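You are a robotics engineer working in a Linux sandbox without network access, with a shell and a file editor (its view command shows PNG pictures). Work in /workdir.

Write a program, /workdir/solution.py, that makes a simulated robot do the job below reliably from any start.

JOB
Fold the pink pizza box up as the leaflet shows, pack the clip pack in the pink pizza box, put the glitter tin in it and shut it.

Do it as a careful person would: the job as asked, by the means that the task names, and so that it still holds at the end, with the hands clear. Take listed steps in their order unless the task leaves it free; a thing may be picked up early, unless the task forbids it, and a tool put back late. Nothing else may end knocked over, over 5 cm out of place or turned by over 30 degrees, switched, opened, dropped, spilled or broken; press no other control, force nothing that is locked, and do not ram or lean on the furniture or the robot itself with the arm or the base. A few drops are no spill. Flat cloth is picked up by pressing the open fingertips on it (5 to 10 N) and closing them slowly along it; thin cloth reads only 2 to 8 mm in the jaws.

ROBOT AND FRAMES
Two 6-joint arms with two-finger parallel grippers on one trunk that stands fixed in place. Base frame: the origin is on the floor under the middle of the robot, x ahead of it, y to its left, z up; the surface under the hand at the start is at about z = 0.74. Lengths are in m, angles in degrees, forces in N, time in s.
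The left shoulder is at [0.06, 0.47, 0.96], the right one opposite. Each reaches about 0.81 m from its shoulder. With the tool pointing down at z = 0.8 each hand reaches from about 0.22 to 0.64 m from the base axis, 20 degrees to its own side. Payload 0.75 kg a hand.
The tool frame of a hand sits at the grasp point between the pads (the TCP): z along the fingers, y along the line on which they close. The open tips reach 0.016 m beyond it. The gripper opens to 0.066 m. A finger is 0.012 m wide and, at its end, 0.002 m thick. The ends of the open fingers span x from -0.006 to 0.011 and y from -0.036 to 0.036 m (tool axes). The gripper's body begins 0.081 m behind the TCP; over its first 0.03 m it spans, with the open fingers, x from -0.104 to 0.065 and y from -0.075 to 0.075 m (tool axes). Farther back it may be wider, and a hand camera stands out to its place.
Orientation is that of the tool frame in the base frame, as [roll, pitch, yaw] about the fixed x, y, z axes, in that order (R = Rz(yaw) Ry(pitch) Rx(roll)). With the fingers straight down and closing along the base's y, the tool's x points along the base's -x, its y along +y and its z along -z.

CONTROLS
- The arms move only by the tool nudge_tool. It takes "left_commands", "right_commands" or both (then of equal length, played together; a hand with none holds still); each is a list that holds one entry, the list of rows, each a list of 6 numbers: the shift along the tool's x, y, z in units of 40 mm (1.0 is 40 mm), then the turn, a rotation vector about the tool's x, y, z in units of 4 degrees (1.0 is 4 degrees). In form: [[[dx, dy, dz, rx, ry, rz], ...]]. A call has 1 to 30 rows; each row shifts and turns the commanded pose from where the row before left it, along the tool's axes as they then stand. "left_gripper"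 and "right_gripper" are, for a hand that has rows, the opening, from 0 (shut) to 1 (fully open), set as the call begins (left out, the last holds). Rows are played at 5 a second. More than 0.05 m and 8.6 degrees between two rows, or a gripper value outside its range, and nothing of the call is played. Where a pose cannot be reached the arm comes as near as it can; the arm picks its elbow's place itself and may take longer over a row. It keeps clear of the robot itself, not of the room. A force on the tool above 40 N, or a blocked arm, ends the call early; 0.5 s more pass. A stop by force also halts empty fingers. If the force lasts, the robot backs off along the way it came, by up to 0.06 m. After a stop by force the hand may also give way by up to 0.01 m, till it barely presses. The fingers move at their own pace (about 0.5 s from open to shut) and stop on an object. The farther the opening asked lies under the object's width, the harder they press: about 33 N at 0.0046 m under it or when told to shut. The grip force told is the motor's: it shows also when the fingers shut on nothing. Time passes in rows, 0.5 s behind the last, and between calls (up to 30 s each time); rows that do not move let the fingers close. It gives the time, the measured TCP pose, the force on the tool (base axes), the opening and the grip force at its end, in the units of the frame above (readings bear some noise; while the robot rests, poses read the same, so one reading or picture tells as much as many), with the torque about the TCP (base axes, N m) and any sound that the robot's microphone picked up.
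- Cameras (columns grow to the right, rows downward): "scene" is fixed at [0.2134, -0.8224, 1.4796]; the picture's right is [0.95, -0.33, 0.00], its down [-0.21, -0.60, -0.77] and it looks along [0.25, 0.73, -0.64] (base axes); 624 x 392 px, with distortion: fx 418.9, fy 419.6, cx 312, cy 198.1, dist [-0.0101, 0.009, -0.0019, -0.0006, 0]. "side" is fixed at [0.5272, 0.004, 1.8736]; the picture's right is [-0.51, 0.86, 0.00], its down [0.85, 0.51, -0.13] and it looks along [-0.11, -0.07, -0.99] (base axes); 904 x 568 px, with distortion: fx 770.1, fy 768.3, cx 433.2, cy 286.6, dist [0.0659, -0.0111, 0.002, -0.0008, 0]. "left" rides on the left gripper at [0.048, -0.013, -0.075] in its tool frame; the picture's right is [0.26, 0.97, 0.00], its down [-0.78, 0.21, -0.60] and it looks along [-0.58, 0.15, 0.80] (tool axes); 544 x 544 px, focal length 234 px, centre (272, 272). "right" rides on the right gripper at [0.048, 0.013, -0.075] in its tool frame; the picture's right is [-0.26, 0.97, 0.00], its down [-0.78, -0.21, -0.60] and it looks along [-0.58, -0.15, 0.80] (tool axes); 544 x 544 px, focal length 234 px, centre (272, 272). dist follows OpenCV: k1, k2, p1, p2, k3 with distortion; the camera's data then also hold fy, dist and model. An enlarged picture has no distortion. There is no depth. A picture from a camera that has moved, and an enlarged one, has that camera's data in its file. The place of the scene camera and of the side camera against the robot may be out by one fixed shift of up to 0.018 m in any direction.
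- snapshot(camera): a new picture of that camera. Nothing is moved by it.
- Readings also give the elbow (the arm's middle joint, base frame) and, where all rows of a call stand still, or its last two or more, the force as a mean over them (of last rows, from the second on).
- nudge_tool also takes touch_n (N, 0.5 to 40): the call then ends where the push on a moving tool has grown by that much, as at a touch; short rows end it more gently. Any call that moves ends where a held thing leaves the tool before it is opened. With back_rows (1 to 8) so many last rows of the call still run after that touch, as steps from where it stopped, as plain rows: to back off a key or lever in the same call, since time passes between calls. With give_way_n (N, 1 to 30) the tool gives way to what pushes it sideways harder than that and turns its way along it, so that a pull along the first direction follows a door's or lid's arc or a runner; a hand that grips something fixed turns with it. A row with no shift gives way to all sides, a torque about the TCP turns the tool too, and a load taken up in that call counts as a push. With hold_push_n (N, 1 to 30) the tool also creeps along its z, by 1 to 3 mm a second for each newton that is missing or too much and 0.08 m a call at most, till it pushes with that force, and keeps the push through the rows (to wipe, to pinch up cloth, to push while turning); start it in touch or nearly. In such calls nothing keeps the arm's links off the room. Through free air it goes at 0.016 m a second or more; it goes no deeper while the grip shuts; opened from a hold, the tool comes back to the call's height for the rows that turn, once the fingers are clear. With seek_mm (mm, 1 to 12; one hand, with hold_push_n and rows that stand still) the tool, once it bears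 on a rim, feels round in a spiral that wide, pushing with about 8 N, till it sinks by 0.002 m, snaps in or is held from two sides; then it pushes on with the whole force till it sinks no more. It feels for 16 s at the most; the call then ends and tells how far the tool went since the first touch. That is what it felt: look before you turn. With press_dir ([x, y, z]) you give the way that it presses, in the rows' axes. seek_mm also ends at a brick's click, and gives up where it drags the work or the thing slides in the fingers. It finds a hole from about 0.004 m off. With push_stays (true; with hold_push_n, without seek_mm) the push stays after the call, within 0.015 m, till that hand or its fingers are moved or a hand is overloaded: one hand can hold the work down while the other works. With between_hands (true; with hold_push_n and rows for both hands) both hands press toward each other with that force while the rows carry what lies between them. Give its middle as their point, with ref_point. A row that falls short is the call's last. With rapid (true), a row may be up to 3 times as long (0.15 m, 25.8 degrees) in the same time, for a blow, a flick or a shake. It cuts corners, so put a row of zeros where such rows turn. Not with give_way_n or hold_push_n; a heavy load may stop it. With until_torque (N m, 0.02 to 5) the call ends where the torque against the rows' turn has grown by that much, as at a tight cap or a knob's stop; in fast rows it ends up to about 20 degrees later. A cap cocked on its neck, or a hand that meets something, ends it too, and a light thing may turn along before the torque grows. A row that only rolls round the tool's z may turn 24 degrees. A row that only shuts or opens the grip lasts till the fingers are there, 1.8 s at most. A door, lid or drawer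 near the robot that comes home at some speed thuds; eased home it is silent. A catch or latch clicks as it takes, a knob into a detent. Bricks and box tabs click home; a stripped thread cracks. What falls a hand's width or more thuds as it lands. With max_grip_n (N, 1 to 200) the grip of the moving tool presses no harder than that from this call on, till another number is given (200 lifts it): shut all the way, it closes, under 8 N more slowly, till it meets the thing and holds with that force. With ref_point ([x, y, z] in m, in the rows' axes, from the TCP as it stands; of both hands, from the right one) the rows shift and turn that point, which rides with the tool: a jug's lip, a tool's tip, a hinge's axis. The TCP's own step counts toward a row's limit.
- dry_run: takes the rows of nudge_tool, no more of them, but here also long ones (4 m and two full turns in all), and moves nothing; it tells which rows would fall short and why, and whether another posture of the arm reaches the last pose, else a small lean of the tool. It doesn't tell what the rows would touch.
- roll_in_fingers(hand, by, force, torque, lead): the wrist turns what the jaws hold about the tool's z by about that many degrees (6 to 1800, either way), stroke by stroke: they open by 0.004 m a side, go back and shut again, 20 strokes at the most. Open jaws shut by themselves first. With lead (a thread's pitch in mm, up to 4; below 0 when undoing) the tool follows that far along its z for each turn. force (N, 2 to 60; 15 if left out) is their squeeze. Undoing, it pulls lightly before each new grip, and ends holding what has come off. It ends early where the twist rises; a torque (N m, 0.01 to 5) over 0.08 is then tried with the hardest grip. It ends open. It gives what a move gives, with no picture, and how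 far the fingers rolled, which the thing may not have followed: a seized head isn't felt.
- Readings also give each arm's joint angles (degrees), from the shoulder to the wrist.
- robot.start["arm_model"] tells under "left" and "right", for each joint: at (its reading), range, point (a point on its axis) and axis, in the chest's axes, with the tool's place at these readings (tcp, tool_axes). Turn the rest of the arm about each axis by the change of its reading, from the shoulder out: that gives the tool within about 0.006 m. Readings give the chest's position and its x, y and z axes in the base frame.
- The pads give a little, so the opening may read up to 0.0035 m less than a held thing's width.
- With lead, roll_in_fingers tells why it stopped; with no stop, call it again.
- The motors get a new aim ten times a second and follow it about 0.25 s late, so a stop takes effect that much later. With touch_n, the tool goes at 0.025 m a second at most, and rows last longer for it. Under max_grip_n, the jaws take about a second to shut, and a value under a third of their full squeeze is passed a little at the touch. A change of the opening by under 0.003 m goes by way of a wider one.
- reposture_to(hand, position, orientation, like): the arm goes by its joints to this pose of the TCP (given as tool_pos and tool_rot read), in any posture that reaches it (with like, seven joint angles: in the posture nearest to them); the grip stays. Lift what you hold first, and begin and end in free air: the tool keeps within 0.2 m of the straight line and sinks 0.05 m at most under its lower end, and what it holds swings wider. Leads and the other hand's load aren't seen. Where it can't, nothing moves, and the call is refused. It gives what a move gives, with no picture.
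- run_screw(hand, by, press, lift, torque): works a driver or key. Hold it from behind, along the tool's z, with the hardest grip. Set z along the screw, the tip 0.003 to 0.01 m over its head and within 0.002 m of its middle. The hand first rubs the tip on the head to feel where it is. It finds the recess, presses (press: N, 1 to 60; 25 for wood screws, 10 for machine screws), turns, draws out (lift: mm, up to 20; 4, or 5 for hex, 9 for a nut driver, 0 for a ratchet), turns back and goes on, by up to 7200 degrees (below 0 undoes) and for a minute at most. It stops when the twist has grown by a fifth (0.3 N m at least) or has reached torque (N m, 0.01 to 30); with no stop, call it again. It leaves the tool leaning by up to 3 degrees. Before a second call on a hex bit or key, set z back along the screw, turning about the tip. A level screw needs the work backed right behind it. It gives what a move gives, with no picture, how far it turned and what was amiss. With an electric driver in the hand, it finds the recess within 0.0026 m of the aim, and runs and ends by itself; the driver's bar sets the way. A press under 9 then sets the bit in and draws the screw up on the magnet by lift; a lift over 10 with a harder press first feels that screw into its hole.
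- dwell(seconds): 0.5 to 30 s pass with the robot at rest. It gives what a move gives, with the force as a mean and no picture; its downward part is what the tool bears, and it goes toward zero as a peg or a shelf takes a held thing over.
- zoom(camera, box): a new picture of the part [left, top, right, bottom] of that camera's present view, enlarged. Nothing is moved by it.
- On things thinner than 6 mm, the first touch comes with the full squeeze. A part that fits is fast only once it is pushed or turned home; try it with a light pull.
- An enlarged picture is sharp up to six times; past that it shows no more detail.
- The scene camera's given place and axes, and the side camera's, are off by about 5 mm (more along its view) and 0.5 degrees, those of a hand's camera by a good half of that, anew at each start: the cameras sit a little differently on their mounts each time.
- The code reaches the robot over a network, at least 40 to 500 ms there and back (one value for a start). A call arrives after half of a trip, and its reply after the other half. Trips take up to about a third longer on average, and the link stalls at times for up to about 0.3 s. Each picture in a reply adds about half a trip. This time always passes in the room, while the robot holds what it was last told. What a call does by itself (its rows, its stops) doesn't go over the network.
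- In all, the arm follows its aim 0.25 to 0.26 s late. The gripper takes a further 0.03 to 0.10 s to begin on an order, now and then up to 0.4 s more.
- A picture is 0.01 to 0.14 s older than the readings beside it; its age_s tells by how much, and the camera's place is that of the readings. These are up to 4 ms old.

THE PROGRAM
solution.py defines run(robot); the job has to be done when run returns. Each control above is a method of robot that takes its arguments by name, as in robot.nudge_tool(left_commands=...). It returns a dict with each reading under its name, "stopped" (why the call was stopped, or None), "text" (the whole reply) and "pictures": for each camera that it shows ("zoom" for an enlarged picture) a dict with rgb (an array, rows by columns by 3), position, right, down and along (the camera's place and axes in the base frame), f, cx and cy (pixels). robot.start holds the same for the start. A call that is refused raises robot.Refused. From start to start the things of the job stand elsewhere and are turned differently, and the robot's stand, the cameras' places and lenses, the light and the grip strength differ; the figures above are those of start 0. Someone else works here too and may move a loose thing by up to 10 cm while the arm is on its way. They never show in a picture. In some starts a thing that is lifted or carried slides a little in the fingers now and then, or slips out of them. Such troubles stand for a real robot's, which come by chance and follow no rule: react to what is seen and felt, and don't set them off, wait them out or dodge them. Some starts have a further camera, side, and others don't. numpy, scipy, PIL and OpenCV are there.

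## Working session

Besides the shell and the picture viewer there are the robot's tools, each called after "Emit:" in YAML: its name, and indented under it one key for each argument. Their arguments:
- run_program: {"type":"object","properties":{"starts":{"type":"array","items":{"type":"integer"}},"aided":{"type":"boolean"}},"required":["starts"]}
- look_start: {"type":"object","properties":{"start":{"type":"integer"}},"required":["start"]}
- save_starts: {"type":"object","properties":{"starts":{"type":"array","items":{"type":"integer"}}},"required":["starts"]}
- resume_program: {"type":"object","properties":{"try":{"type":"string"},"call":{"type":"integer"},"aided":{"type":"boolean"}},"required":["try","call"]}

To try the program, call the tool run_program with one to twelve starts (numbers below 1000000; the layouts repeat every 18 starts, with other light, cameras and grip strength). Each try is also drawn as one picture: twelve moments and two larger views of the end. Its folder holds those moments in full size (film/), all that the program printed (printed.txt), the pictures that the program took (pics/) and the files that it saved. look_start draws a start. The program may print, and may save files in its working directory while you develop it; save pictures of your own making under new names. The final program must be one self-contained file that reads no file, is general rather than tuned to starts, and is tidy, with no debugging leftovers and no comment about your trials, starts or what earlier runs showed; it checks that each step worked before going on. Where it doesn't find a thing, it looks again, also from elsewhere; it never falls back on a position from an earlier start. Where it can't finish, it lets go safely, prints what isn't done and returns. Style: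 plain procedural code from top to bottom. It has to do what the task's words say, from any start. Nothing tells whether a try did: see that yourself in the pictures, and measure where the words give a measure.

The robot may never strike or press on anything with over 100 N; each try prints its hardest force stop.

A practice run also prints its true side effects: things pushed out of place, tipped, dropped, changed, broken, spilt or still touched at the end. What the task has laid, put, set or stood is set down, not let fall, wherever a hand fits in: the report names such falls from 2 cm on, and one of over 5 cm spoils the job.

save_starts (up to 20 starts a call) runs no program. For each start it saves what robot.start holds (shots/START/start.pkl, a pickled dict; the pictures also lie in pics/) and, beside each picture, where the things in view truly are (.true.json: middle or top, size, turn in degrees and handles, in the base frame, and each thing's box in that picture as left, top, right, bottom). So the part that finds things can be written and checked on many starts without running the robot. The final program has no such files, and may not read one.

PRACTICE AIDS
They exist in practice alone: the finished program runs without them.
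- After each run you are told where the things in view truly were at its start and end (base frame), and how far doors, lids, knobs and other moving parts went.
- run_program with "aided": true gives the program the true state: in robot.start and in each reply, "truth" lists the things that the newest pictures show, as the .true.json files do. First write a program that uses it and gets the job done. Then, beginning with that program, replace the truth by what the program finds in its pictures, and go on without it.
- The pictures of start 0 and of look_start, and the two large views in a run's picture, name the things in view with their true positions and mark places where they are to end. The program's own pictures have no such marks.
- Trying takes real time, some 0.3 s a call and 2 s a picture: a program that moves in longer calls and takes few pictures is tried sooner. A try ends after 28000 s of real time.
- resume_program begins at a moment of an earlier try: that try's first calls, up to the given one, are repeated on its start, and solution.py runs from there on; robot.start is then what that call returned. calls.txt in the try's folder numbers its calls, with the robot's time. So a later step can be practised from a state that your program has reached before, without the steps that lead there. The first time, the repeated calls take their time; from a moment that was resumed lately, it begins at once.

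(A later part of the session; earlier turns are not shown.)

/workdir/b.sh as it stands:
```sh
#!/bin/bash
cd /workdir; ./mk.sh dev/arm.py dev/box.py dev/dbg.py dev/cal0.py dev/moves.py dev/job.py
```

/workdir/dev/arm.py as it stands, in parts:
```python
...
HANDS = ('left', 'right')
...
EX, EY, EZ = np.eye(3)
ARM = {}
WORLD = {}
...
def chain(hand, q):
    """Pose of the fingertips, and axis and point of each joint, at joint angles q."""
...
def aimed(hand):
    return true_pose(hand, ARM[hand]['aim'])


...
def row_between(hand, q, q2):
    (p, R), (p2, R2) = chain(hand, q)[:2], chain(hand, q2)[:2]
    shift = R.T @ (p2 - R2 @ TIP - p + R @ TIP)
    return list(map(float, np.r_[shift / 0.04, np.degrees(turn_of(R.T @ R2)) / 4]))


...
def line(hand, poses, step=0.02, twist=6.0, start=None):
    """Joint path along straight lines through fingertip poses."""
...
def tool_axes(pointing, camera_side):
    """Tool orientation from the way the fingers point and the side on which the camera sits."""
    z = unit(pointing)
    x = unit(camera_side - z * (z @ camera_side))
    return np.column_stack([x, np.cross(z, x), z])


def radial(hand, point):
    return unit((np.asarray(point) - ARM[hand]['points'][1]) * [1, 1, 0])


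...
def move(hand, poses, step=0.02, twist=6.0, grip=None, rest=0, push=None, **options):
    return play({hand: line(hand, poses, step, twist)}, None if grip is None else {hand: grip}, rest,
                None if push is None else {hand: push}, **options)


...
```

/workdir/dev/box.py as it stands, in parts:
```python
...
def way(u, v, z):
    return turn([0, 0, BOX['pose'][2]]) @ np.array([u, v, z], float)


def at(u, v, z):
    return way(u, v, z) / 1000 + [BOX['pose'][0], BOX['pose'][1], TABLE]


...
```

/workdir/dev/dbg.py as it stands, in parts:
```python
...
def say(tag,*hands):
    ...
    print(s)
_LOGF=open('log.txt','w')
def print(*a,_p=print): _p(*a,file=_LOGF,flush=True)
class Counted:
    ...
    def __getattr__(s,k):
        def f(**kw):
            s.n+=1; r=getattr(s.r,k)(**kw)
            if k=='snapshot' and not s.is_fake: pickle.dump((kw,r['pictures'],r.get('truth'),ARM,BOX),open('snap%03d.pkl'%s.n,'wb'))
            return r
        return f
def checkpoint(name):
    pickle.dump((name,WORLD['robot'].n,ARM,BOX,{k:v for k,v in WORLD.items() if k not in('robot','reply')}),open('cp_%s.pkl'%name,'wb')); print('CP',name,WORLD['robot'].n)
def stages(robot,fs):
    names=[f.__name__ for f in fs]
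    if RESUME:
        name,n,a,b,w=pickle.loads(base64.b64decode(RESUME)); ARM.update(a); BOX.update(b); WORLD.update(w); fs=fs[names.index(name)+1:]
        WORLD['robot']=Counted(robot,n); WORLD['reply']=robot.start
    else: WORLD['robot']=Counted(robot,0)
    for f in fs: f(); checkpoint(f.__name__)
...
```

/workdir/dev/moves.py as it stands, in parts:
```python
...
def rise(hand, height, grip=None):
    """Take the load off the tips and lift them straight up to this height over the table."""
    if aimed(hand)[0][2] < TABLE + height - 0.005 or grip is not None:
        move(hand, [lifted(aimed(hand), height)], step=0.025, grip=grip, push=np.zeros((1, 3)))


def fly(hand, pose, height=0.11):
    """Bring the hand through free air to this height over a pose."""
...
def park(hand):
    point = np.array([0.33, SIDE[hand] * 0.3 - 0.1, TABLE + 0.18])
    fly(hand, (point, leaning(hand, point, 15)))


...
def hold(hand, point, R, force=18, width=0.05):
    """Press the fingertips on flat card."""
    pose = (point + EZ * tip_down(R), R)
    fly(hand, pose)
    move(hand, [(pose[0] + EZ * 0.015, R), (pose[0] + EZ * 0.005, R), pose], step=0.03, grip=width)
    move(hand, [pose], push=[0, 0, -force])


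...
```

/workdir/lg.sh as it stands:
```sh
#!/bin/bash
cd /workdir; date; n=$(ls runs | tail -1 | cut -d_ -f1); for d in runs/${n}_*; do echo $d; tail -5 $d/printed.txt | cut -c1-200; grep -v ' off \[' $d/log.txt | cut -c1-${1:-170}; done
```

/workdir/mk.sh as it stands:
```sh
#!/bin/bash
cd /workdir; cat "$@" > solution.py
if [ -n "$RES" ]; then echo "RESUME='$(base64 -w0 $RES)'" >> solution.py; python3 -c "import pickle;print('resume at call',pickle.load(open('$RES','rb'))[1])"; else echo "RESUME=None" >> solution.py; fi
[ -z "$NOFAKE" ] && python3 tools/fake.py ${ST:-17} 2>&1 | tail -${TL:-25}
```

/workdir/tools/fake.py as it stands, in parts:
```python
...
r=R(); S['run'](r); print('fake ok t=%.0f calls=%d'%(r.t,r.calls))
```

Emit:
run_program:
  starts: [17]
  aided: true

```text
start 17: the program crashed; ended at 137 s after 105 calls; force stops 0; side effects: gift box is still touched; gift box left front ear is still touched; picture: runs/018_start17/film.png
truly, at the start (base frame, m): pink pizza box middle [0.391, -0.077, 0.741], turned 179.0 degrees; clip pack middle [0.44, 0.299, 0.754], turned -63.0 degrees; pink pizza box inside top [0.391, -0.079, 0.743], turned 179.0 degrees; glitter tin middle [0.325, 0.251, 0.754], turned -77.0 degrees; pink pizza box right side middle [0.265, -0.076, 0.741], turned to 0.0 degrees (shut 90.0, open 0.0); pink pizza box front wall middle [0.392, 0.054, 0.741], turned to -0.0 degrees (shut 90.0, open 0.0); pink pizza box right front ear middle [0.266, 0.056, 0.741], turned to -0.0 degrees (shut 90.0, open 0.0); pink pizza box back wall middle [0.39, -0.208, 0.741], turned to -0.0 degrees (shut 90.0, open 0.0); pink pizza box wall top middle [0.392, 0.082, 0.741], turned to -0.0 degrees (shut 90.0, open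 0.0); pink pizza box right back ear middle [0.264, -0.207, 0.741], turned to 0.0 degrees (shut 90.0, open 0.0); pink pizza box left side middle [0.517, -0.078, 0.741], turned to 0.0 degrees (shut 90.0, open 0.0); pink pizza box inner wall middle [0.392, 0.109, 0.741], turned to 0.0 degrees (shut 90.0, open 0.0); goods tray middle [0.39, 0.278, 0.745], turned -67.0 degrees; pink pizza box left front ear middle [0.518, 0.054, 0.741], turned to -0.0 degrees (shut 90.0, open 0.0); pink pizza box left back ear middle [0.516, -0.209, 0.741], turned to 0.0 degrees (shut 90.0, open 0.0); pink pizza box lid middle [0.389, -0.334, 0.741], turned to 0.0 degrees (shut 90.0, open 0.0)
truly, at the end (base frame, m): pink pizza box middle [0.384, -0.124, 0.741], turned 177.0 degrees; clip pack middle [0.44, 0.299, 0.754], turned -63.0 degrees; pink pizza box inside top [0.384, -0.126, 0.743], turned 177.0 degrees; glitter tin middle [0.325, 0.251, 0.754], turned -77.0 degrees; pink pizza box left front ear middle [0.517, 0.001, 0.741], turned to -0.1 degrees (shut 90.0, open 0.0); pink pizza box back wall middle [0.377, -0.255, 0.741], turned to 0.1 degrees (shut 90.0, open 0.0); pink pizza box front wall middle [0.391, 0.007, 0.742], turned to 0.2 degrees (shut 90.0, open 0.0); pink pizza box right back ear middle [0.251, -0.248, 0.742], turned to 0.1 degrees (shut 90.0, open 0.0); pink pizza box left back ear middle [0.503, -0.262, 0.742], turned to 1.1 degrees (shut 90.0, open 0.0); pink pizza box wall top middle [0.393, 0.035, 0.742], turned to -0.0 degrees (shut 90.0, open 0.0); pink pizza box left side middle [0.51, -0.131, 0.741], turned to -0.0 degrees (shut 90.0, open 0.0); pink pizza box inner wall middle [0.395, 0.062, 0.742], turned to -0.0 degrees (shut 90.0, open 0.0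); pink pizza box right side middle [0.258, -0.117, 0.742], turned to 0.2 degrees (shut 90.0, open 0.0); pink pizza box lid middle [0.37, -0.381, 0.742], turned to -0.0 degrees (shut 90.0, open 0.0); box leaflet middle [0.711, -0.04, 0.873], turned -79.0 degrees; pink pizza box right lid wing middle [0.254, -0.378, 0.742], turned to 0.2 degrees (shut 90.0, open 0.0)
truly, parts that move: pink pizza box right side turns from 90 (shut) to 0 (open) degrees: 0 at the start, 0 to 0.2 on the way, 0.2 at the end; pink pizza box front wall turns from 90 (shut) to 0 (open) degrees: -0 at the start, -0 to 0.3 on the way, 0.2 at the end; pink pizza box right front ear turns from 90 (shut) to 0 (open) degrees: -0 at the start, -0 to 0.2 on the way, 0.2 at the end; pink pizza box back wall turns from 90 (shut) to 0 (open) degrees: -0 at the start, -0 to 0.1 on the way, 0.1 at the end; pink pizza box wall top turns from 90 (shut) to 0 (open) degrees: -0 at the start, -0 to -0 on the way, -0 at the end; pink pizza box right back ear turns from 90 (shut) to 0 (open) degrees: 0 at the start, 0 to 0.1 on the way, 0.1 at the end; pink pizza box left side turns from 90 (shut) to 0 (open) degrees: 0 at the start, -0.2 to 0.8 on the way, -0 at the end; pink pizza box inner wall turns from 90 (shut) to 0 (open) degrees: 0 at the start, 0 to 0 on the way, -0 at the end
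Traceback (most recent call last):
  File "solution.py", line 636, in run
    def run(robot): stages(robot,[begin,far_side,near_side,front_ears,crease_inner])
                    ~~~~~~^^^^^^^^^^^^^^^^^^^^^^^^^^^^^^^^^^^^^^^^^^^^^^^^^^^^^^^^^^
  File "solution.py", line 385, in stages
    for f in fs: f(); checkpoint(f.__name__)
                 ~^^
  File "solution.py", line 625, in front_ears
    fold_ear('left', side, 1, leaning('left', at(SIGNS[side] * 100, 100, 0), 22))
    ~~~~~~~~^^^^^^^^^^^^^^^^^^^^^^^^^^^^^^^^^^^^^^^^^^^^^^^^^^^^^^^^^^^^^^^^^^^^^
  File "solution.py", line 598, in fold_ear
    follow(hand, poses[1:], forces[1:], rest=2)
    ~~~~~~^^^^^^^^^^^^^^^^^^^^^^^^^^^^^^^^^^^^^
  File "solution.py", line 557, in follow
    return play({hand: line(hand, poses, step=1, twist=90)}, push={hand: np.array(forces)}, **options)
                       ~~~~^^^^^^^^^^^^^^^^^^^^^^^^^^^^^^^
  File "solution.py", line 203, in line
    raise GiveUp('the %s hand cannot reach %s' % (hand, np.round(p2, 3)))
<run_path>.GiveUp: the left hand cannot reach [ 0.5 -0.   0.8]
```

```bash
cd /workdir && ./lg.sh 200
```

```text
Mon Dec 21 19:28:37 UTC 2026
runs/018_start17
    return play({hand: line(hand, poses, step=1, twist=90)}, push={hand: np.array(forces)}, **options)
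                       ~~~~^^^^^^^^^^^^^^^^^^^^^^^^^^^^^^^
  File "solution.py", line 203, in line
    raise GiveUp('the %s hand cannot reach %s' % (hand, np.round(p2, 3)))
<run_path>.GiveUp: the left hand cannot reach [ 0.5 -0.   0.8]
CP begin 26
drag    t49  B359,-119,0
grip    t57 r 124,-72,4 e1,-2,0 F7,4,10 w48.1  B357,-121,0
roll    t59 r 113,-78,10 e-6,-8,-2 F6,3,15 w42.1  B349,-125,-1
grip    t61 r 120,-76,3 e-3,-6,-1 F-3,-3,26 w45.9  B353,-124,-1
CUT None ["right hand out of reach, approached as far as the arm can: row 7 (row 7: the arm can't take that pose from this posture; short by 0.004 m and 2.0 degrees)"]
set     t64  B342,-126,-2
hold    t69 l 0,84,7 e0,-1,0 F-0,-1,22 w49.7  B342,-127,-2
behind  t71 r 113,-73,5 e-12,-3,-3 F-17,-12,33 w62.8 fbe=1.6 B343,-127,-2
over    t76 r -6,-83,15 e-38,-13,-27 F1,1,-1 w66.1  B343,-127,-2
up      t79  B340,-123,-2
CP far_side 64
drag    t95  B384,-125,-2
CUT None ["right hand out of reach, approached as far as the arm can: row 1 (row 1: the arm would meet the robot's body; short by 0.004 m and 0.0 degrees)"]
CUT None ["right hand out of reach, approached as far as the arm can: row 1 (row 1: the arm would meet the robot's body; short by 0.014 m and 2.0 degrees)"]
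CUT None ["right hand out of reach, approached as far as the arm can: row 1 (row 1: the arm would meet the robot's body; short by 0.015 m and 0.0 degrees)"]
grip    t103 r -129,-72,14 e0,0,0 F0,-1,0 w43.0  B384,-125,-2
CUT None ["right hand out of reach, approached as far as the arm can: row 1 (row 1: the arm would meet the robot's body; short by 0.032 m and 6.0 degrees)"]
set     t105  B384,-125,-2
hold    t110 l 1,85,7 e1,-0,0 F-1,0,24 w50.5  B384,-126,-2
behind  t111 r -129,-72,5 e-3,-2,-3 F-0,-1,4 w65.8  B384,-126,-2
over    t121 r -19,-74,34 e13,-4,-8 F-1,-1,1 w65.9  B384,-126,-2
up      t124  B382,-123,-2
CP near_side 100
```

```bash
cd /workdir && python3 - <<'E'
s=open('dev/dbg.py').read()
s=s.replace("            s.n+=1; r=getattr(s.r,k)(**kw)\n","""            s.n+=1; r=getattr(s.r,k)(**kw)
            if k=='nudge_tool' and not s.is_fake:
                for h in HANDS:
                    if h+'_commands' in kw: pickle.dump(dict(h=h,n=s.n,sent=ARM[h]['sent'],aim=ARM[h]['aim'],lean=ARM[h]['lean'],push=ARM[h]['push'],bias=ARM[h]['bias'],q0=ARM[h]['q'],r={a[len(h)+1:]:b for a,b in r.items() if a.startswith(h)},cut=bool(r['stopped']) or 'out of reach' in r['text']),_SERVO); _SERVO.flush()
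""").replace("_LOGF=open","_SERVO=open('servo.pkl','wb')\n_LOGF=open")
open('dev/dbg.py','w').write(s)
E
cat > dev/e6.py <<'E'
def probe():
    h='right'; robot=WORLD['robot']; park('left')
    for nm,Rt in (('tilt',tool_axes(np.array([0,.25,-1]),-EY)),('vert',tool_axes(-EZ,-EY))):
      for y in (-.3,-.2,-.1):
        p=np.array([.33,y,.86]); fly(h,(p,Rt)); out=[]
        for z in (.745,.77,.795,.82,.85):
            path=line(h,[(np.array([.33,y,z]),Rt)],step=.2); path+=line(h,[(np.array([.21,y,z]),Rt)],step=.005,start=path[-1])
            qs=[ARM[h]['sent']]+path; rows=[row_between(h,a,b) for a,b in zip(qs,qs[1:])]
            if not robot.is_fake:
                t=robot.dry_run(right_commands=[rows])['text']; out.append(330-5*(int(t.split('row ')[1].split(',')[0].split(' ')[0])-2) if 'short' in t else 0)
        print(nm,y,out,'read-true',(chain(h,ARM[h]['aim'])[0]-aimed(h)[0])*1000)
    for tilt,pt in ((0,at(60,-70,3)),(.25,at(0,-200,3))):
        R=tool_axes(way(0,tilt,-1),way(0,-1,0)); hold(h,pt,R,8,0); p=aimed(h)[0]; o=radial(h,p); say('hold',h)
        for N in (8,18,28):
            move(h,[(p,R)],push=[0,0,-N]); say('N%d'%N,h)
            for d in (-1,1):
                move(h,[(p+o*.012*d,R)],step=.006,push=np.array([-N*EZ+o*d*.45*N])); say(' d%d'%d,h)
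            move(h,[(p,R)],step=.006,push=np.array([-N*EZ]))
        rise(h,.11)
def run(robot): stages(robot,[begin,probe])
E
RES=runs/018_start17/cp_begin.pkl ./mk.sh dev/arm.py dev/box.py dev/dbg.py dev/cal0.py dev/moves.py dev/e6.py
```

```text
resume at call 26
fake ok t=50 calls=39
```

Emit:
resume_program:
  try: "018_start17"
  call: 26
  aided: true

```text
start 17: the program ran to its end; ended at 88 s after 69 calls; force stops 6, the hardest at 47 N; side effects: none; picture: runs/019_start17/film.png
truly, at the start (base frame, m): pink pizza box middle [0.391, -0.077, 0.741], turned 179.0 degrees; clip pack middle [0.44, 0.299, 0.754], turned -63.0 degrees; pink pizza box inside top [0.391, -0.079, 0.743], turned 179.0 degrees; glitter tin middle [0.325, 0.251, 0.754], turned -77.0 degrees; pink pizza box right side middle [0.265, -0.076, 0.741], turned to 0.0 degrees (shut 90.0, open 0.0); pink pizza box front wall middle [0.392, 0.054, 0.741], turned to -0.0 degrees (shut 90.0, open 0.0); pink pizza box right front ear middle [0.266, 0.056, 0.741], turned to -0.0 degrees (shut 90.0, open 0.0); pink pizza box back wall middle [0.39, -0.208, 0.741], turned to -0.0 degrees (shut 90.0, open 0.0); pink pizza box wall top middle [0.392, 0.082, 0.741], turned to -0.0 degrees (shut 90.0, open 0.0); pink pizza box right back ear middle [0.264, -0.207, 0.741], turned to 0.0 degrees (shut 90.0, open 0.0); pink pizza box left side middle [0.517, -0.078, 0.741], turned to 0.0 degrees (shut 90.0, open 0.0); pink pizza box inner wall middle [0.392, 0.109, 0.741], turned to 0.0 degrees (shut 90.0, open 0.0); goods tray middle [0.39, 0.278, 0.745], turned -67.0 degrees; pink pizza box left front ear middle [0.518, 0.054, 0.741], turned to -0.0 degrees (shut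 90.0, open 0.0); pink pizza box left back ear middle [0.516, -0.209, 0.741], turned to 0.0 degrees (shut 90.0, open 0.0); pink pizza box lid middle [0.389, -0.334, 0.741], turned to 0.0 degrees (shut 90.0, open 0.0)
truly, at the end (base frame, m): pink pizza box middle [0.395, -0.078, 0.742], turned 177.0 degrees; clip pack middle [0.44, 0.299, 0.754], turned -63.0 degrees; pink pizza box inside top [0.395, -0.079, 0.743], turned 177.0 degrees; glitter tin middle [0.325, 0.251, 0.754], turned -77.0 degrees; pink pizza box lid middle [0.379, -0.335, 0.741], turned to 0.1 degrees (shut 90.0, open 0.0); pink pizza box back wall middle [0.387, -0.209, 0.742], turned to -0.1 degrees (shut 90.0, open 0.0); pink pizza box right lid wing middle [0.263, -0.331, 0.742], turned to 0.6 degrees (shut 90.0, open 0.0); pink pizza box left lid wing middle [0.495, -0.345, 0.742], turned to 0.3 degrees (shut 90.0, open 0.0); pink pizza box right back ear middle [0.261, -0.201, 0.742], turned to 0.2 degrees (shut 90.0, open 0.0); pink pizza box left back ear middle [0.512, -0.216, 0.742], turned to 0.3 degrees (shut 90.0, open 0.0); pink pizza box lid flap middle [0.372, -0.456, 0.742], turned to 0.7 degrees (shut 90.0, open 0.0); goods tray middle [0.39, 0.278, 0.745], turned -67.0 degrees; pink pizza box inner wall middle [0.406, 0.108, 0.741], turned to 0.0 degrees (shut 90.0, open 0.0); pink pizza box wall top middle [0.404, 0.081, 0.741], turned to 0.0 degrees (shut 90.0, open 0.0); pink pizza box right front ear middle [0.277, 0.062, 0.742], turned to 0.1 degrees (shut 90.0, open 0.0); pink pizza box front wall middle [0.403, 0.053, 0.742], turned to -0.0 degrees (shut 90.0, open 0.0)
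truly, parts that move: pink pizza box right side turns from 90 (shut) to 0 (open) degrees: 0 at the start, 0 to 0.2 on the way, 0.2 at the end; pink pizza box front wall turns from 90 (shut) to 0 (open) degrees: -0 at the start, -0 to 0.3 on the way, -0 at the end; pink pizza box right front ear turns from 90 (shut) to 0 (open) degrees: -0 at the start, -0 to 0.1 on the way, 0.1 at the end; pink pizza box back wall turns from 90 (shut) to 0 (open) degrees: -0 at the start, -0.1 to 0.2 on the way, -0.1 at the end; pink pizza box wall top turns from 90 (shut) to 0 (open) degrees: -0 at the start, -0 to -0 on the way, 0 at the end; pink pizza box right back ear turns from 90 (shut) to 0 (open) degrees: 0 at the start, 0 to 0.2 on the way, 0.2 at the end; pink pizza box left side turns from 90 (shut) to 0 (open) degrees: 0 at the start, 0 to 0.1 on the way, 0.1 at the end; pink pizza box inner wall turns from 90 (shut) to 0 (open) degrees: 0 at the start, 0 to 0 on the way, 0 at the end
```

```bash
cd /workdir && ./lg.sh 200
```

```text
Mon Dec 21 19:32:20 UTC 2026
runs/019_start17
tilt -0.3 [250, 235, 230, 220, 0] read-true [-0.1  0.   0.1]
tilt -0.2 [255, 240, 230, 220, 0] read-true [-0.2 -0.3  0.1]
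tilt -0.1 [250, 240, 230, 220, 0] read-true [-0.1 -0.7  0.1]
vert -0.3 [250, 235, 230, 220, 0] read-true [ 0.2 -0.7  0.2]
vert -0.2 [250, 235, 230, 220, 0] read-true [ 0.2 -0.9  0.4]
vert -0.1 [250, 235, 230, 220, 0] read-true [ 0.2 -1.2  0.5]
hold    t53 r 59,-70,3 e-1,-0,-1 F-0,-1,16 w0.1  B391,-77,-1
N8      t54 r 59,-70,3 e-1,-0,-1 F-0,-1,18 w0.1  B391,-77,-1
 d-1    t55 r 47,-81,3 e-4,-3,-1 F4,4,4 w0.1  B381,-85,-2
 d1     t56 r 70,-61,3 e0,2,-1 F-7,-6,14 w0.1  B400,-69,1
N18     t58 r 59,-70,3 e-1,0,-1 F4,4,8 w0.1  B392,-76,-1
 d-1    t59 r 42,-84,3 e-9,-7,-1 F6,5,13 w0.1  B377,-88,-3
 d1     t61 r 73,-59,3 e4,4,-1 F-10,-7,24 w0.1  B408,-63,-3
N28     t63 r 59,-70,3 e-1,0,-1 F6,5,12 w0.1  B394,-74,-3
 d-1    t64 r 37,-88,3 e-13,-10,-1 F7,5,22 w0.1  B372,-91,-3
 d1     t65 r 77,-55,3 e8,7,-1 F-11,-11,31 w0.1  B412,-59,-3
hold    t72 r -0,-200,5 e-0,-0,-1 F-1,-0,14 w0.1  B392,-76,-3
N8      t73 r -0,-200,5 e-0,-0,-1 F0,-0,14 w0.1  B392,-76,-3
 d-1    t74 r -15,-208,5 e-5,-2,-0 F3,3,4 w0.1  B385,-82,-3
 d1     t76 r 12,-195,5 e2,-1,-0 F-6,-4,13 w0.1  B403,-69,-2
N18     t78 r -1,-202,5 e-1,-2,-1 F3,2,8 w0.1  B397,-74,-2
 d-1    t78 r -19,-211,4 e-8,-5,-1 F6,3,12 w0.1  B386,-82,-3
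CUT stopped in row 3 (right hand): the force on the tool passed its limit at 40 N (the readings are from after the stop); the commanded pose is now the measured one []
 d1     t80 r -11,-207,5 e0,0,0 F0,0,1 w0.1  B393,-78,-3stops so far: 1, the hardest at 40 N stopped in row 3 (right hand): the force on the tool passed its limit at 40 N (the readings are from after 
CUT stopped in row 3 (right hand): the force on the tool passed its limit at 40 N (the readings are from after the stop); the commanded pose is now the measured one []
CUT stopped in row 1 (right hand): the force on the tool passed its limit at 47 N (the readings are from after the stop); the commanded pose is now the measured one []
N28     t83 r -12,-207,4 e0,0,0 F-2,-0,7 w0.1  B393,-78,-3stops so far: 3, the hardest at 47 N stopped in row 1 (right hand): the force on the tool passed its limit at 47 N (the readings are from afte
CUT stopped in row 1 (right hand): the force on the tool passed its limit at 40 N (the readings are from after the stop); the commanded pose is now the measured one []
 d-1    t84 r -23,-213,5 e0,0,0 F-0,1,1 w0.2  B384,-83,-4stops so far: 4, the hardest at 47 N stopped in row 1 (right hand): the force on the tool passed its limit at 40 N (the readings are from after
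CUT stopped in row 3 (right hand): the force on the tool passed its limit at 40 N (the readings are from after the stop); the commanded pose is now the measured one []
 d1     t85 r -11,-208,5 e0,0,0 F1,1,6 w0.1  B394,-78,-3stops so far: 5, the hardest at 47 N stopped in row 3 (right hand): the force on the tool passed its limit at 40 N (the readings are from after 
CUT stopped in row 3 (right hand): the force on the tool passed its limit at 45 N (the readings are from after the stop); the commanded pose is now the measured one []
CP probe 95
```

```bash
cd /workdir; wc -l dev/*.py tools/*.py; ls runs
```

```text
  258 dev/arm.py
   71 dev/box.py
   68 dev/cal0.py
   71 dev/dbg.py
   19 dev/e1.py
   31 dev/e2.py
   22 dev/e3.py
   30 dev/e4.py
   39 dev/e5.py
   20 dev/e6.py
   36 dev/job.py
   43 dev/lib0.py
   34 dev/model0.py
  136 dev/moves.py
   52 tools/calib.py
   24 tools/calib2.py
   61 tools/fake.py
   14 tools/fing.py
   21 tools/geo.py
    9 tools/m.py
   21 tools/maps.py
   15 tools/mont.py
   10 tools/ov.py
   28 tools/rect.py
   24 tools/servo.py
   10 tools/servo2.py
   23 tools/servo3.py
 1190 total
002_start0
003_start3
004_start17
005_start15
005_start17
006_start17
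007_start17
008_start17
009_start17
010_start17
011_start17
012_start17
013_start17
014_start17
015_start17
016_start17
017_start17
018_start17
019_start17
```

```bash
cd /workdir; cat dev/arm.py dev/box.py
```

```text
import numpy as np
import cv2
from scipy.spatial.transform import Rotation

HANDS = ('left', 'right')
SIDE = {'left': 1, 'right': -1}
JOINTS = [0, 1, 3, 4, 5, 6]
DEADBAND = np.radians([0.10, 0.07, 0.38, 0.14, 0.17, 0.15])
STIFFNESS = np.array([200.0, 280.0, 240.0, 25.0, 45.0, 25.0])
TIP = np.array([0.0025, 0.0, 0.016])
EX, EY, EZ = np.eye(3)
ARM = {}
WORLD = {}


class GiveUp(Exception):
    pass


def turn(vector):
    return cv2.Rodrigues(np.asarray(vector, float))[0]


def turn_of(matrix):
    return Rotation.from_matrix(matrix).as_rotvec()


def about(axis, degrees):
    return turn(np.asarray(axis, float) * np.radians(degrees))


def unit(vector):
    vector = np.asarray(vector, float)
    return vector / np.linalg.norm(vector)


def cross(a, b):
    return np.stack([a[..., 1] * b[..., 2] - a[..., 2] * b[..., 1],
                     a[..., 2] * b[..., 0] - a[..., 0] * b[..., 2],
                     a[..., 0] * b[..., 1] - a[..., 1] * b[..., 0]], -1)


def chain(hand, q):
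    """Pose of the fingertips, and axis and point of each joint, at joint angles q."""
    arm = ARM[hand]
    R, t, axes, points = np.eye(3), np.zeros(3), [], []
    for axis, point, angle in zip(arm['axes'], arm['points'], q - arm['at']):
        axes.append(R @ axis)
        points.append(R @ point + t)
        step = turn(axis * angle)
        t = t + R @ (point - step @ point)
        R = R @ step
    return R @ arm['tip'] + t, R @ arm['tool'], np.array(axes), np.array(points)


def solve_joints(hand, pose, seed):
    """Joint angles for a fingertip pose, and by how much they miss it."""
    q = seed.copy()
    for _ in range(40):
        p, R, axes, points = chain(hand, q)
        miss = np.r_[pose[0] - p, 0.3 * turn_of(pose[1] @ R.T)]
        if np.abs(miss).max() < 2e-6:
            break
        J = np.vstack([cross(axes, p - points).T, 0.3 * axes.T])
        step = np.linalg.solve(J.T @ J + 1e-6 * np.eye(6), J.T @ miss)
        q = np.clip(q + step * min(1, 0.3 / (np.abs(step).max() + 1e-12)), *ARM[hand]['limits'])
    return q, np.abs(miss).max()


def take_readings(reply):
    WORLD['reply'] = reply
    for hand in HANDS:
        R = Rotation.from_euler('xyz', reply[hand + '_tool_rot'], degrees=True).as_matrix()
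        read = np.radians(np.array(reply[hand + '_joint angles'])[JOINTS])
        fine, _ = solve_joints(hand, (np.array(reply[hand + '_tool_pos']) + R @ TIP, R), read)
        ARM[hand]['q'] = fine if np.abs(fine - read).max() < 0.004 else read
        ARM[hand]['width'] = reply[hand + '_gripper_width']
        ARM[hand]['force'] = np.array(reply.get(hand + '_mean force', reply[hand + '_force']))


def set_up(robot):
    WORLD['robot'] = robot
    chest = np.array(robot.start['chest position'])
    for hand in HANDS:
        model = robot.start['arm_model'][hand]
        axes = np.array(model['axis'])[JOINTS]
        tool = Rotation.from_matrix(np.array(model['tool_axes']).T).as_matrix()
        limits = np.radians(np.array(model['range'])[JOINTS].T + [[4], [-4]])
        limits[0, 2] = np.radians(24)
        ARM[hand] = {'at': np.radians(np.array(model['at'])[JOINTS]), 'tool': tool, 'limits': limits,
                     'axes': axes / np.linalg.norm(axes, axis=1)[:, None],
                     'points': np.array(model['point'])[JOINTS] + chest,
                     'tip': np.array(model['tcp']) + chest + tool @ TIP,
                     'offset': np.zeros(6), 'mount': np.zeros(6), 'foot': np.zeros(6), 'lean': np.zeros(6),
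                     'bias': np.zeros(6), 'push': np.zeros(3)}
    take_readings(robot.start)
    for hand in HANDS:
        ARM[hand]['aim'] = ARM[hand]['q'].copy()
        ARM[hand]['sent'] = ARM[hand]['q'].copy()


def true_pose(hand, q=None):
    """Calibrated fingertip pose at joint readings q (the present ones if left out)."""
    arm = ARM[hand]
    p, R = chain(hand, (arm['q'] if q is None else q) + arm['offset'])[:2]
    F, foot = turn(arm['foot'][3:]), arm['points'][1]
    return F @ (p - foot) + foot + arm['foot'][:3], F @ R


def joints_for(hand, pose, seed):
    """Joint readings at which the fingertips truly have this pose, and the miss."""
    arm = ARM[hand]
    F, foot = turn(arm['foot'][3:]), arm['points'][1]
    q, miss = solve_joints(hand, (F.T @ (pose[0] - arm['foot'][:3] - foot) + foot, F.T @ pose[1]), seed + arm['offset'])
    return q - arm['offset'], miss


def aimed(hand):
    return true_pose(hand, ARM[hand]['aim'])


def jump(hand, q):
    """Go to q by the joints; this also fixes the robot's commanded pose to a known one."""
    p, R = chain(hand, q)[:2]
    like = np.insert(np.degrees(q), 2, 0.0)
    reply = WORLD['robot'].reposture_to(hand=hand, position=list(map(float, p - R @ TIP)), like=list(map(float, like)),
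                                        orientation=list(map(float, Rotation.from_matrix(R).as_euler('xyz', degrees=True))))
    take_readings(reply)
    ARM[hand].update(aim=q.copy(), sent=q.copy(), lean=np.zeros(6), bias=np.zeros(6), push=np.zeros(3))


def order_for(hand, q, push):
    """The joint command that brings the arm to q, against its sag and friction, and makes the tips push."""
    arm = ARM[hand]
    p, _, axes, points = chain(hand, q)
    masses = ((0.8, (points[1] + points[2]) / 2, 2), (0.7, (points[2] + points[4]) / 2, 3),
              (0.9, 0.65 * points[4] + 0.35 * p, 3))
    weight = np.zeros(6)
    for mass, centre, joints in masses:
        weight[1:joints] += cross(axes, centre - points)[1:joints, 2] * mass * -9.8
    load = cross(axes, p - points) @ push
    band = DEADBAND + np.radians([0, 0.095 * abs(weight[1] + 0.5 * load[1]), 0, 0, 0, 0])
    arm['lean'] = np.clip(arm['lean'] + 6 * (q - arm['aim']) / band, -1, 1)
    arm['aim'] = q
    return q + arm['lean'] * band - np.radians(0.13) * weight + load / STIFFNESS + arm['bias']


def row_between(hand, q, q2):
    (p, R), (p2, R2) = chain(hand, q)[:2], chain(hand, q2)[:2]
    shift = R.T @ (p2 - R2 @ TIP - p + R @ TIP)
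    return list(map(float, np.r_[shift / 0.04, np.degrees(turn_of(R.T @ R2)) / 4]))


def play(paths, grip=None, rest=0, push=None, **options):
    """Play joint paths, one row for each entry; push gives the force that the tips exert at the end."""
    count = max(len(path) for path in paths.values()) + rest
    sent = {}
    for hand, path in paths.items():
        arm, sent[hand] = ARM[hand], []
        forces = np.array((push or {}).get(hand, arm['push']), float)
        if forces.ndim == 1:
            forces = np.linspace(arm['push'], forces, len(path) + 1)[1:]
        for k in range(count):
            sent[hand].append(order_for(hand, path[min(k, len(path) - 1)], forces[min(k, len(forces) - 1)]))
        arm['push'] = forces[-1]
    rows = {hand: [] for hand in paths}
    for k in range(count):
        steps = {hand: row_between(hand, ARM[hand]['sent'], sent[hand][k]) for hand in paths}
        parts = int(1 + max(max(np.linalg.norm(row[:3]) / 1.15, np.linalg.norm(row[3:]) / 2.0) for row in steps.values()))
        for hand in paths:
            marks = np.linspace(ARM[hand]['sent'], sent[hand][k], parts + 1)
            rows[hand] += [row_between(hand, a, b) for a, b in zip(marks, marks[1:])]
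            ARM[hand]['sent'] = sent[hand][k]
    for first in range(0, max(map(len, rows.values())), 30):
        call = dict(options)
        for hand in paths:
            call[hand + '_commands'] = [rows[hand][first:first + 30]]
            if grip and hand in grip:
                call[hand + '_gripper'] = float(np.clip(grip[hand] / 0.066, 0, 1))
        reply = WORLD['robot'].nudge_tool(**call)
        take_readings(reply)
        odd = [line for line in reply['text'].split('\n') if 'out of reach' in line]
        if reply['stopped'] or odd:
            print('CUT', reply['stopped'], odd)
            for hand in paths:
                ARM[hand].update(aim=ARM[hand]['q'].copy(), lean=np.zeros(6), push=np.zeros(3))
                ARM[hand]['sent'] = order_for(hand, ARM[hand]['aim'], np.zeros(3))
            return False
    return True


def line(hand, poses, step=0.02, twist=6.0, start=None):
    """Joint path along straight lines through fingertip poses."""
    q = ARM[hand]['aim'] if start is None else start
    p, R = true_pose(hand, q)
    path = []
    for p2, R2 in poses:
        spin = turn_of(R2 @ R.T)
        count = int(max(1, np.ceil(np.linalg.norm(p2 - p) / step - 1e-3), np.ceil(np.degrees(np.linalg.norm(spin)) / twist - 1e-3)))
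        for k in range(1, count + 1):
            q, miss = joints_for(hand, (p + (p2 - p) * k / count, turn(spin * k / count) @ R), q)
            if miss > 0.001:
                raise GiveUp('the %s hand cannot reach %s' % (hand, np.round(p2, 3)))
            path.append(q)
        p, R = p2, R2
    return path


def sweep(hand, goal, start=None):
    """Joint path straight in the joints to the joint angles goal."""
    start = ARM[hand]['aim'] if start is None else start
    marks = [chain(hand, start + (goal - start) * k / 8)[:2] for k in range(9)]
    count = max(max(np.linalg.norm(b[0] - a[0]) / 0.025, np.degrees(np.linalg.norm(turn_of(b[1] @ a[1].T))) / 6.0)
                for a, b in zip(marks, marks[1:]))
    count = int(max(1, np.ceil(8 * count)))
    return [start + (goal - start) * k / count for k in range(1, count + 1)]


def posture(hand, pose):
    """Joint angles for a pose with the elbow up and the wrist not flipped."""
    arm = ARM[hand]
    way = pose[0] - arm['points'][1]
    best = None
    for roll in (0, -100, 100):
        seed = np.radians([-SIDE[hand] * np.degrees(np.arctan2(way[1], way[0])), 25, 85, 0, 55, roll])
        q, miss = joints_for(hand, pose, seed)
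        if miss < 0.001 and abs(q[3]) < np.radians(110):
            return q
    return best


def tool_axes(pointing, camera_side):
    """Tool orientation from the way the fingers point and the side on which the camera sits."""
    z = unit(pointing)
    x = unit(camera_side - z * (z @ camera_side))
    return np.column_stack([x, np.cross(z, x), z])


def radial(hand, point):
    return unit((np.asarray(point) - ARM[hand]['points'][1]) * [1, 1, 0])


def leaning(hand, point, tilt, roll=0.0, skew=0.0):
    """Orientation with the fingers down, tilted away from the shoulder and rolled about themselves."""
    out = about(EZ, skew) @ radial(hand, point)
    R = tool_axes(out * np.sin(np.radians(tilt)) - EZ * np.cos(np.radians(tilt)), -out)
    return R @ about(EZ, roll)


def move(hand, poses, step=0.02, twist=6.0, grip=None, rest=0, push=None, **options):
    return play({hand: line(hand, poses, step, twist)}, None if grip is None else {hand: grip}, rest,
                None if push is None else {hand: push}, **options)


def trim(hand):
    """After a move in free air, take what the joints missed into the next commands."""
    arm = ARM[hand]
    arm['bias'] = arm['bias'] + 0.6 * np.clip(arm['aim'] - arm['q'], -0.02, 0.02) * (np.abs(arm['lean']) > 0.9)


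TABLE = 0.74
BOX = {'pose': np.zeros(3), 'angles': {}}


def mirrored(points, side):
    return [(side * u, v) for u, v in points]


def both_halves(points):
    return points + mirrored(points, -1)[::-1]


# The blank in mm: u runs away from the robot, v toward the front wall. Parent, hinge point, hinge axis, outline.
PANELS = {
    'base': (None, None, None, both_halves([(101.5, -106.5), (101.5, 106.5)])),
    'front': ('base', (0, 106.5), (1, 0), both_halves([(101.5, 106.5), (103, 114), (103, 155.7)])),
    'top': ('front', (0, 155.7), (1, 0), both_halves([(99, 155.7), (99, 162.4)])),
    'inner': ('top', (0, 162.4), (1, 0),
              both_halves([(99, 162.4), (96, 209.5), (73, 209.5), (71, 212.5), (41, 212.5), (39, 209.5)])),
    'back': ('base', (0, -106.5), (-1, 0), both_halves([(102, -155.8), (102, -106.5)])),
    'lid': ('back', (0, -155.8), (-1, 0), both_halves([(98, -359), (98, -155.8)])),
    'flap': ('lid', (0, -359), (-1, 0), both_halves([(81, -400.5), (93, -359)]))}
for NAME, SIGN in (('far', 1), ('near', -1)):
    PANELS[NAME] = ('base', (SIGN * 101.5, 0), (0, -SIGN),
                    mirrored([(101.5, -103.2), (150.7, -103.2), (150.7, 103.2), (101.5, 103.2)], SIGN))
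    PANELS[NAME + ' front ear'] = (NAME, (0, 103.2), (1, 0),
                                   mirrored([(104.5, 103.2), (149, 103.2), (149, 143.5), (139, 163), (104.5, 163)], SIGN))
    PANELS[NAME + ' back ear'] = (NAME, (0, -103.2), (-1, 0),
                                  mirrored([(104.5, -103.2), (104.5, -159.5), (139, -159.5), (149, -139), (149, -103.2)], SIGN))
    PANELS[NAME + ' wing'] = ('lid', (SIGN * 97, 0), (0, -SIGN),
                              mirrored([(98, -162), (98, -352), (138.5, -337), (138.5, -207), (131, -191), (122, -178),
                                        (113, -168.5), (106, -163.5)], SIGN))
SIGNS = {'far': 1, 'near': -1}


def way(u, v, z):
    return turn([0, 0, BOX['pose'][2]]) @ np.array([u, v, z], float)


def at(u, v, z):
    return way(u, v, z) / 1000 + [BOX['pose'][0], BOX['pose'][1], TABLE]


def frames(pose, angles):
    """For each panel, the matrix and offset that take a point of the flat blank (mm) to the base frame."""
    found = {'base': (turn([0, 0, pose[2]]) / 1000, np.array([pose[0], pose[1], TABLE]))}
    for name, (parent, point, axis, _) in PANELS.items():
        if parent:
            (M, t), hinge, R = found[parent], np.r_[point, 1.5], about(np.r_[axis, 0], angles.get(name, 0))
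            found[name] = (M @ R, t + M @ (hinge - R @ hinge))
    return found


def on(panel, point, changes=None):
    """Where a point of the flat blank is, with the hinges as last seen but for these changes."""
    M, t = frames(BOX['pose'], {**BOX['angles'], **(changes or {})})[panel]
    return M @ np.array(point, float) + t


def project(picture, points):
    d = np.asarray(points) - np.array(picture['position'])
    z = np.maximum(d @ np.array(picture['along']), 1e-4)
    x, y = d @ np.array(picture['right']) / z, d @ np.array(picture['down']) / z
    if picture.get('dist') is not None:
        k1, k2, p1, p2, k3 = picture['dist']
        r = np.minimum(x * x + y * y, 2)
        g = 1 + k1 * r + k2 * r * r + k3 * r ** 3
        x, y = x * g + 2 * p1 * x * y + p2 * (r + 2 * x * x), y * g + p1 * (r + 2 * y * y) + 2 * p2 * x * y
    return np.stack([picture['f'] * x + picture['cx'], picture.get('fy', picture['f']) * y + picture['cy']], -1)
```

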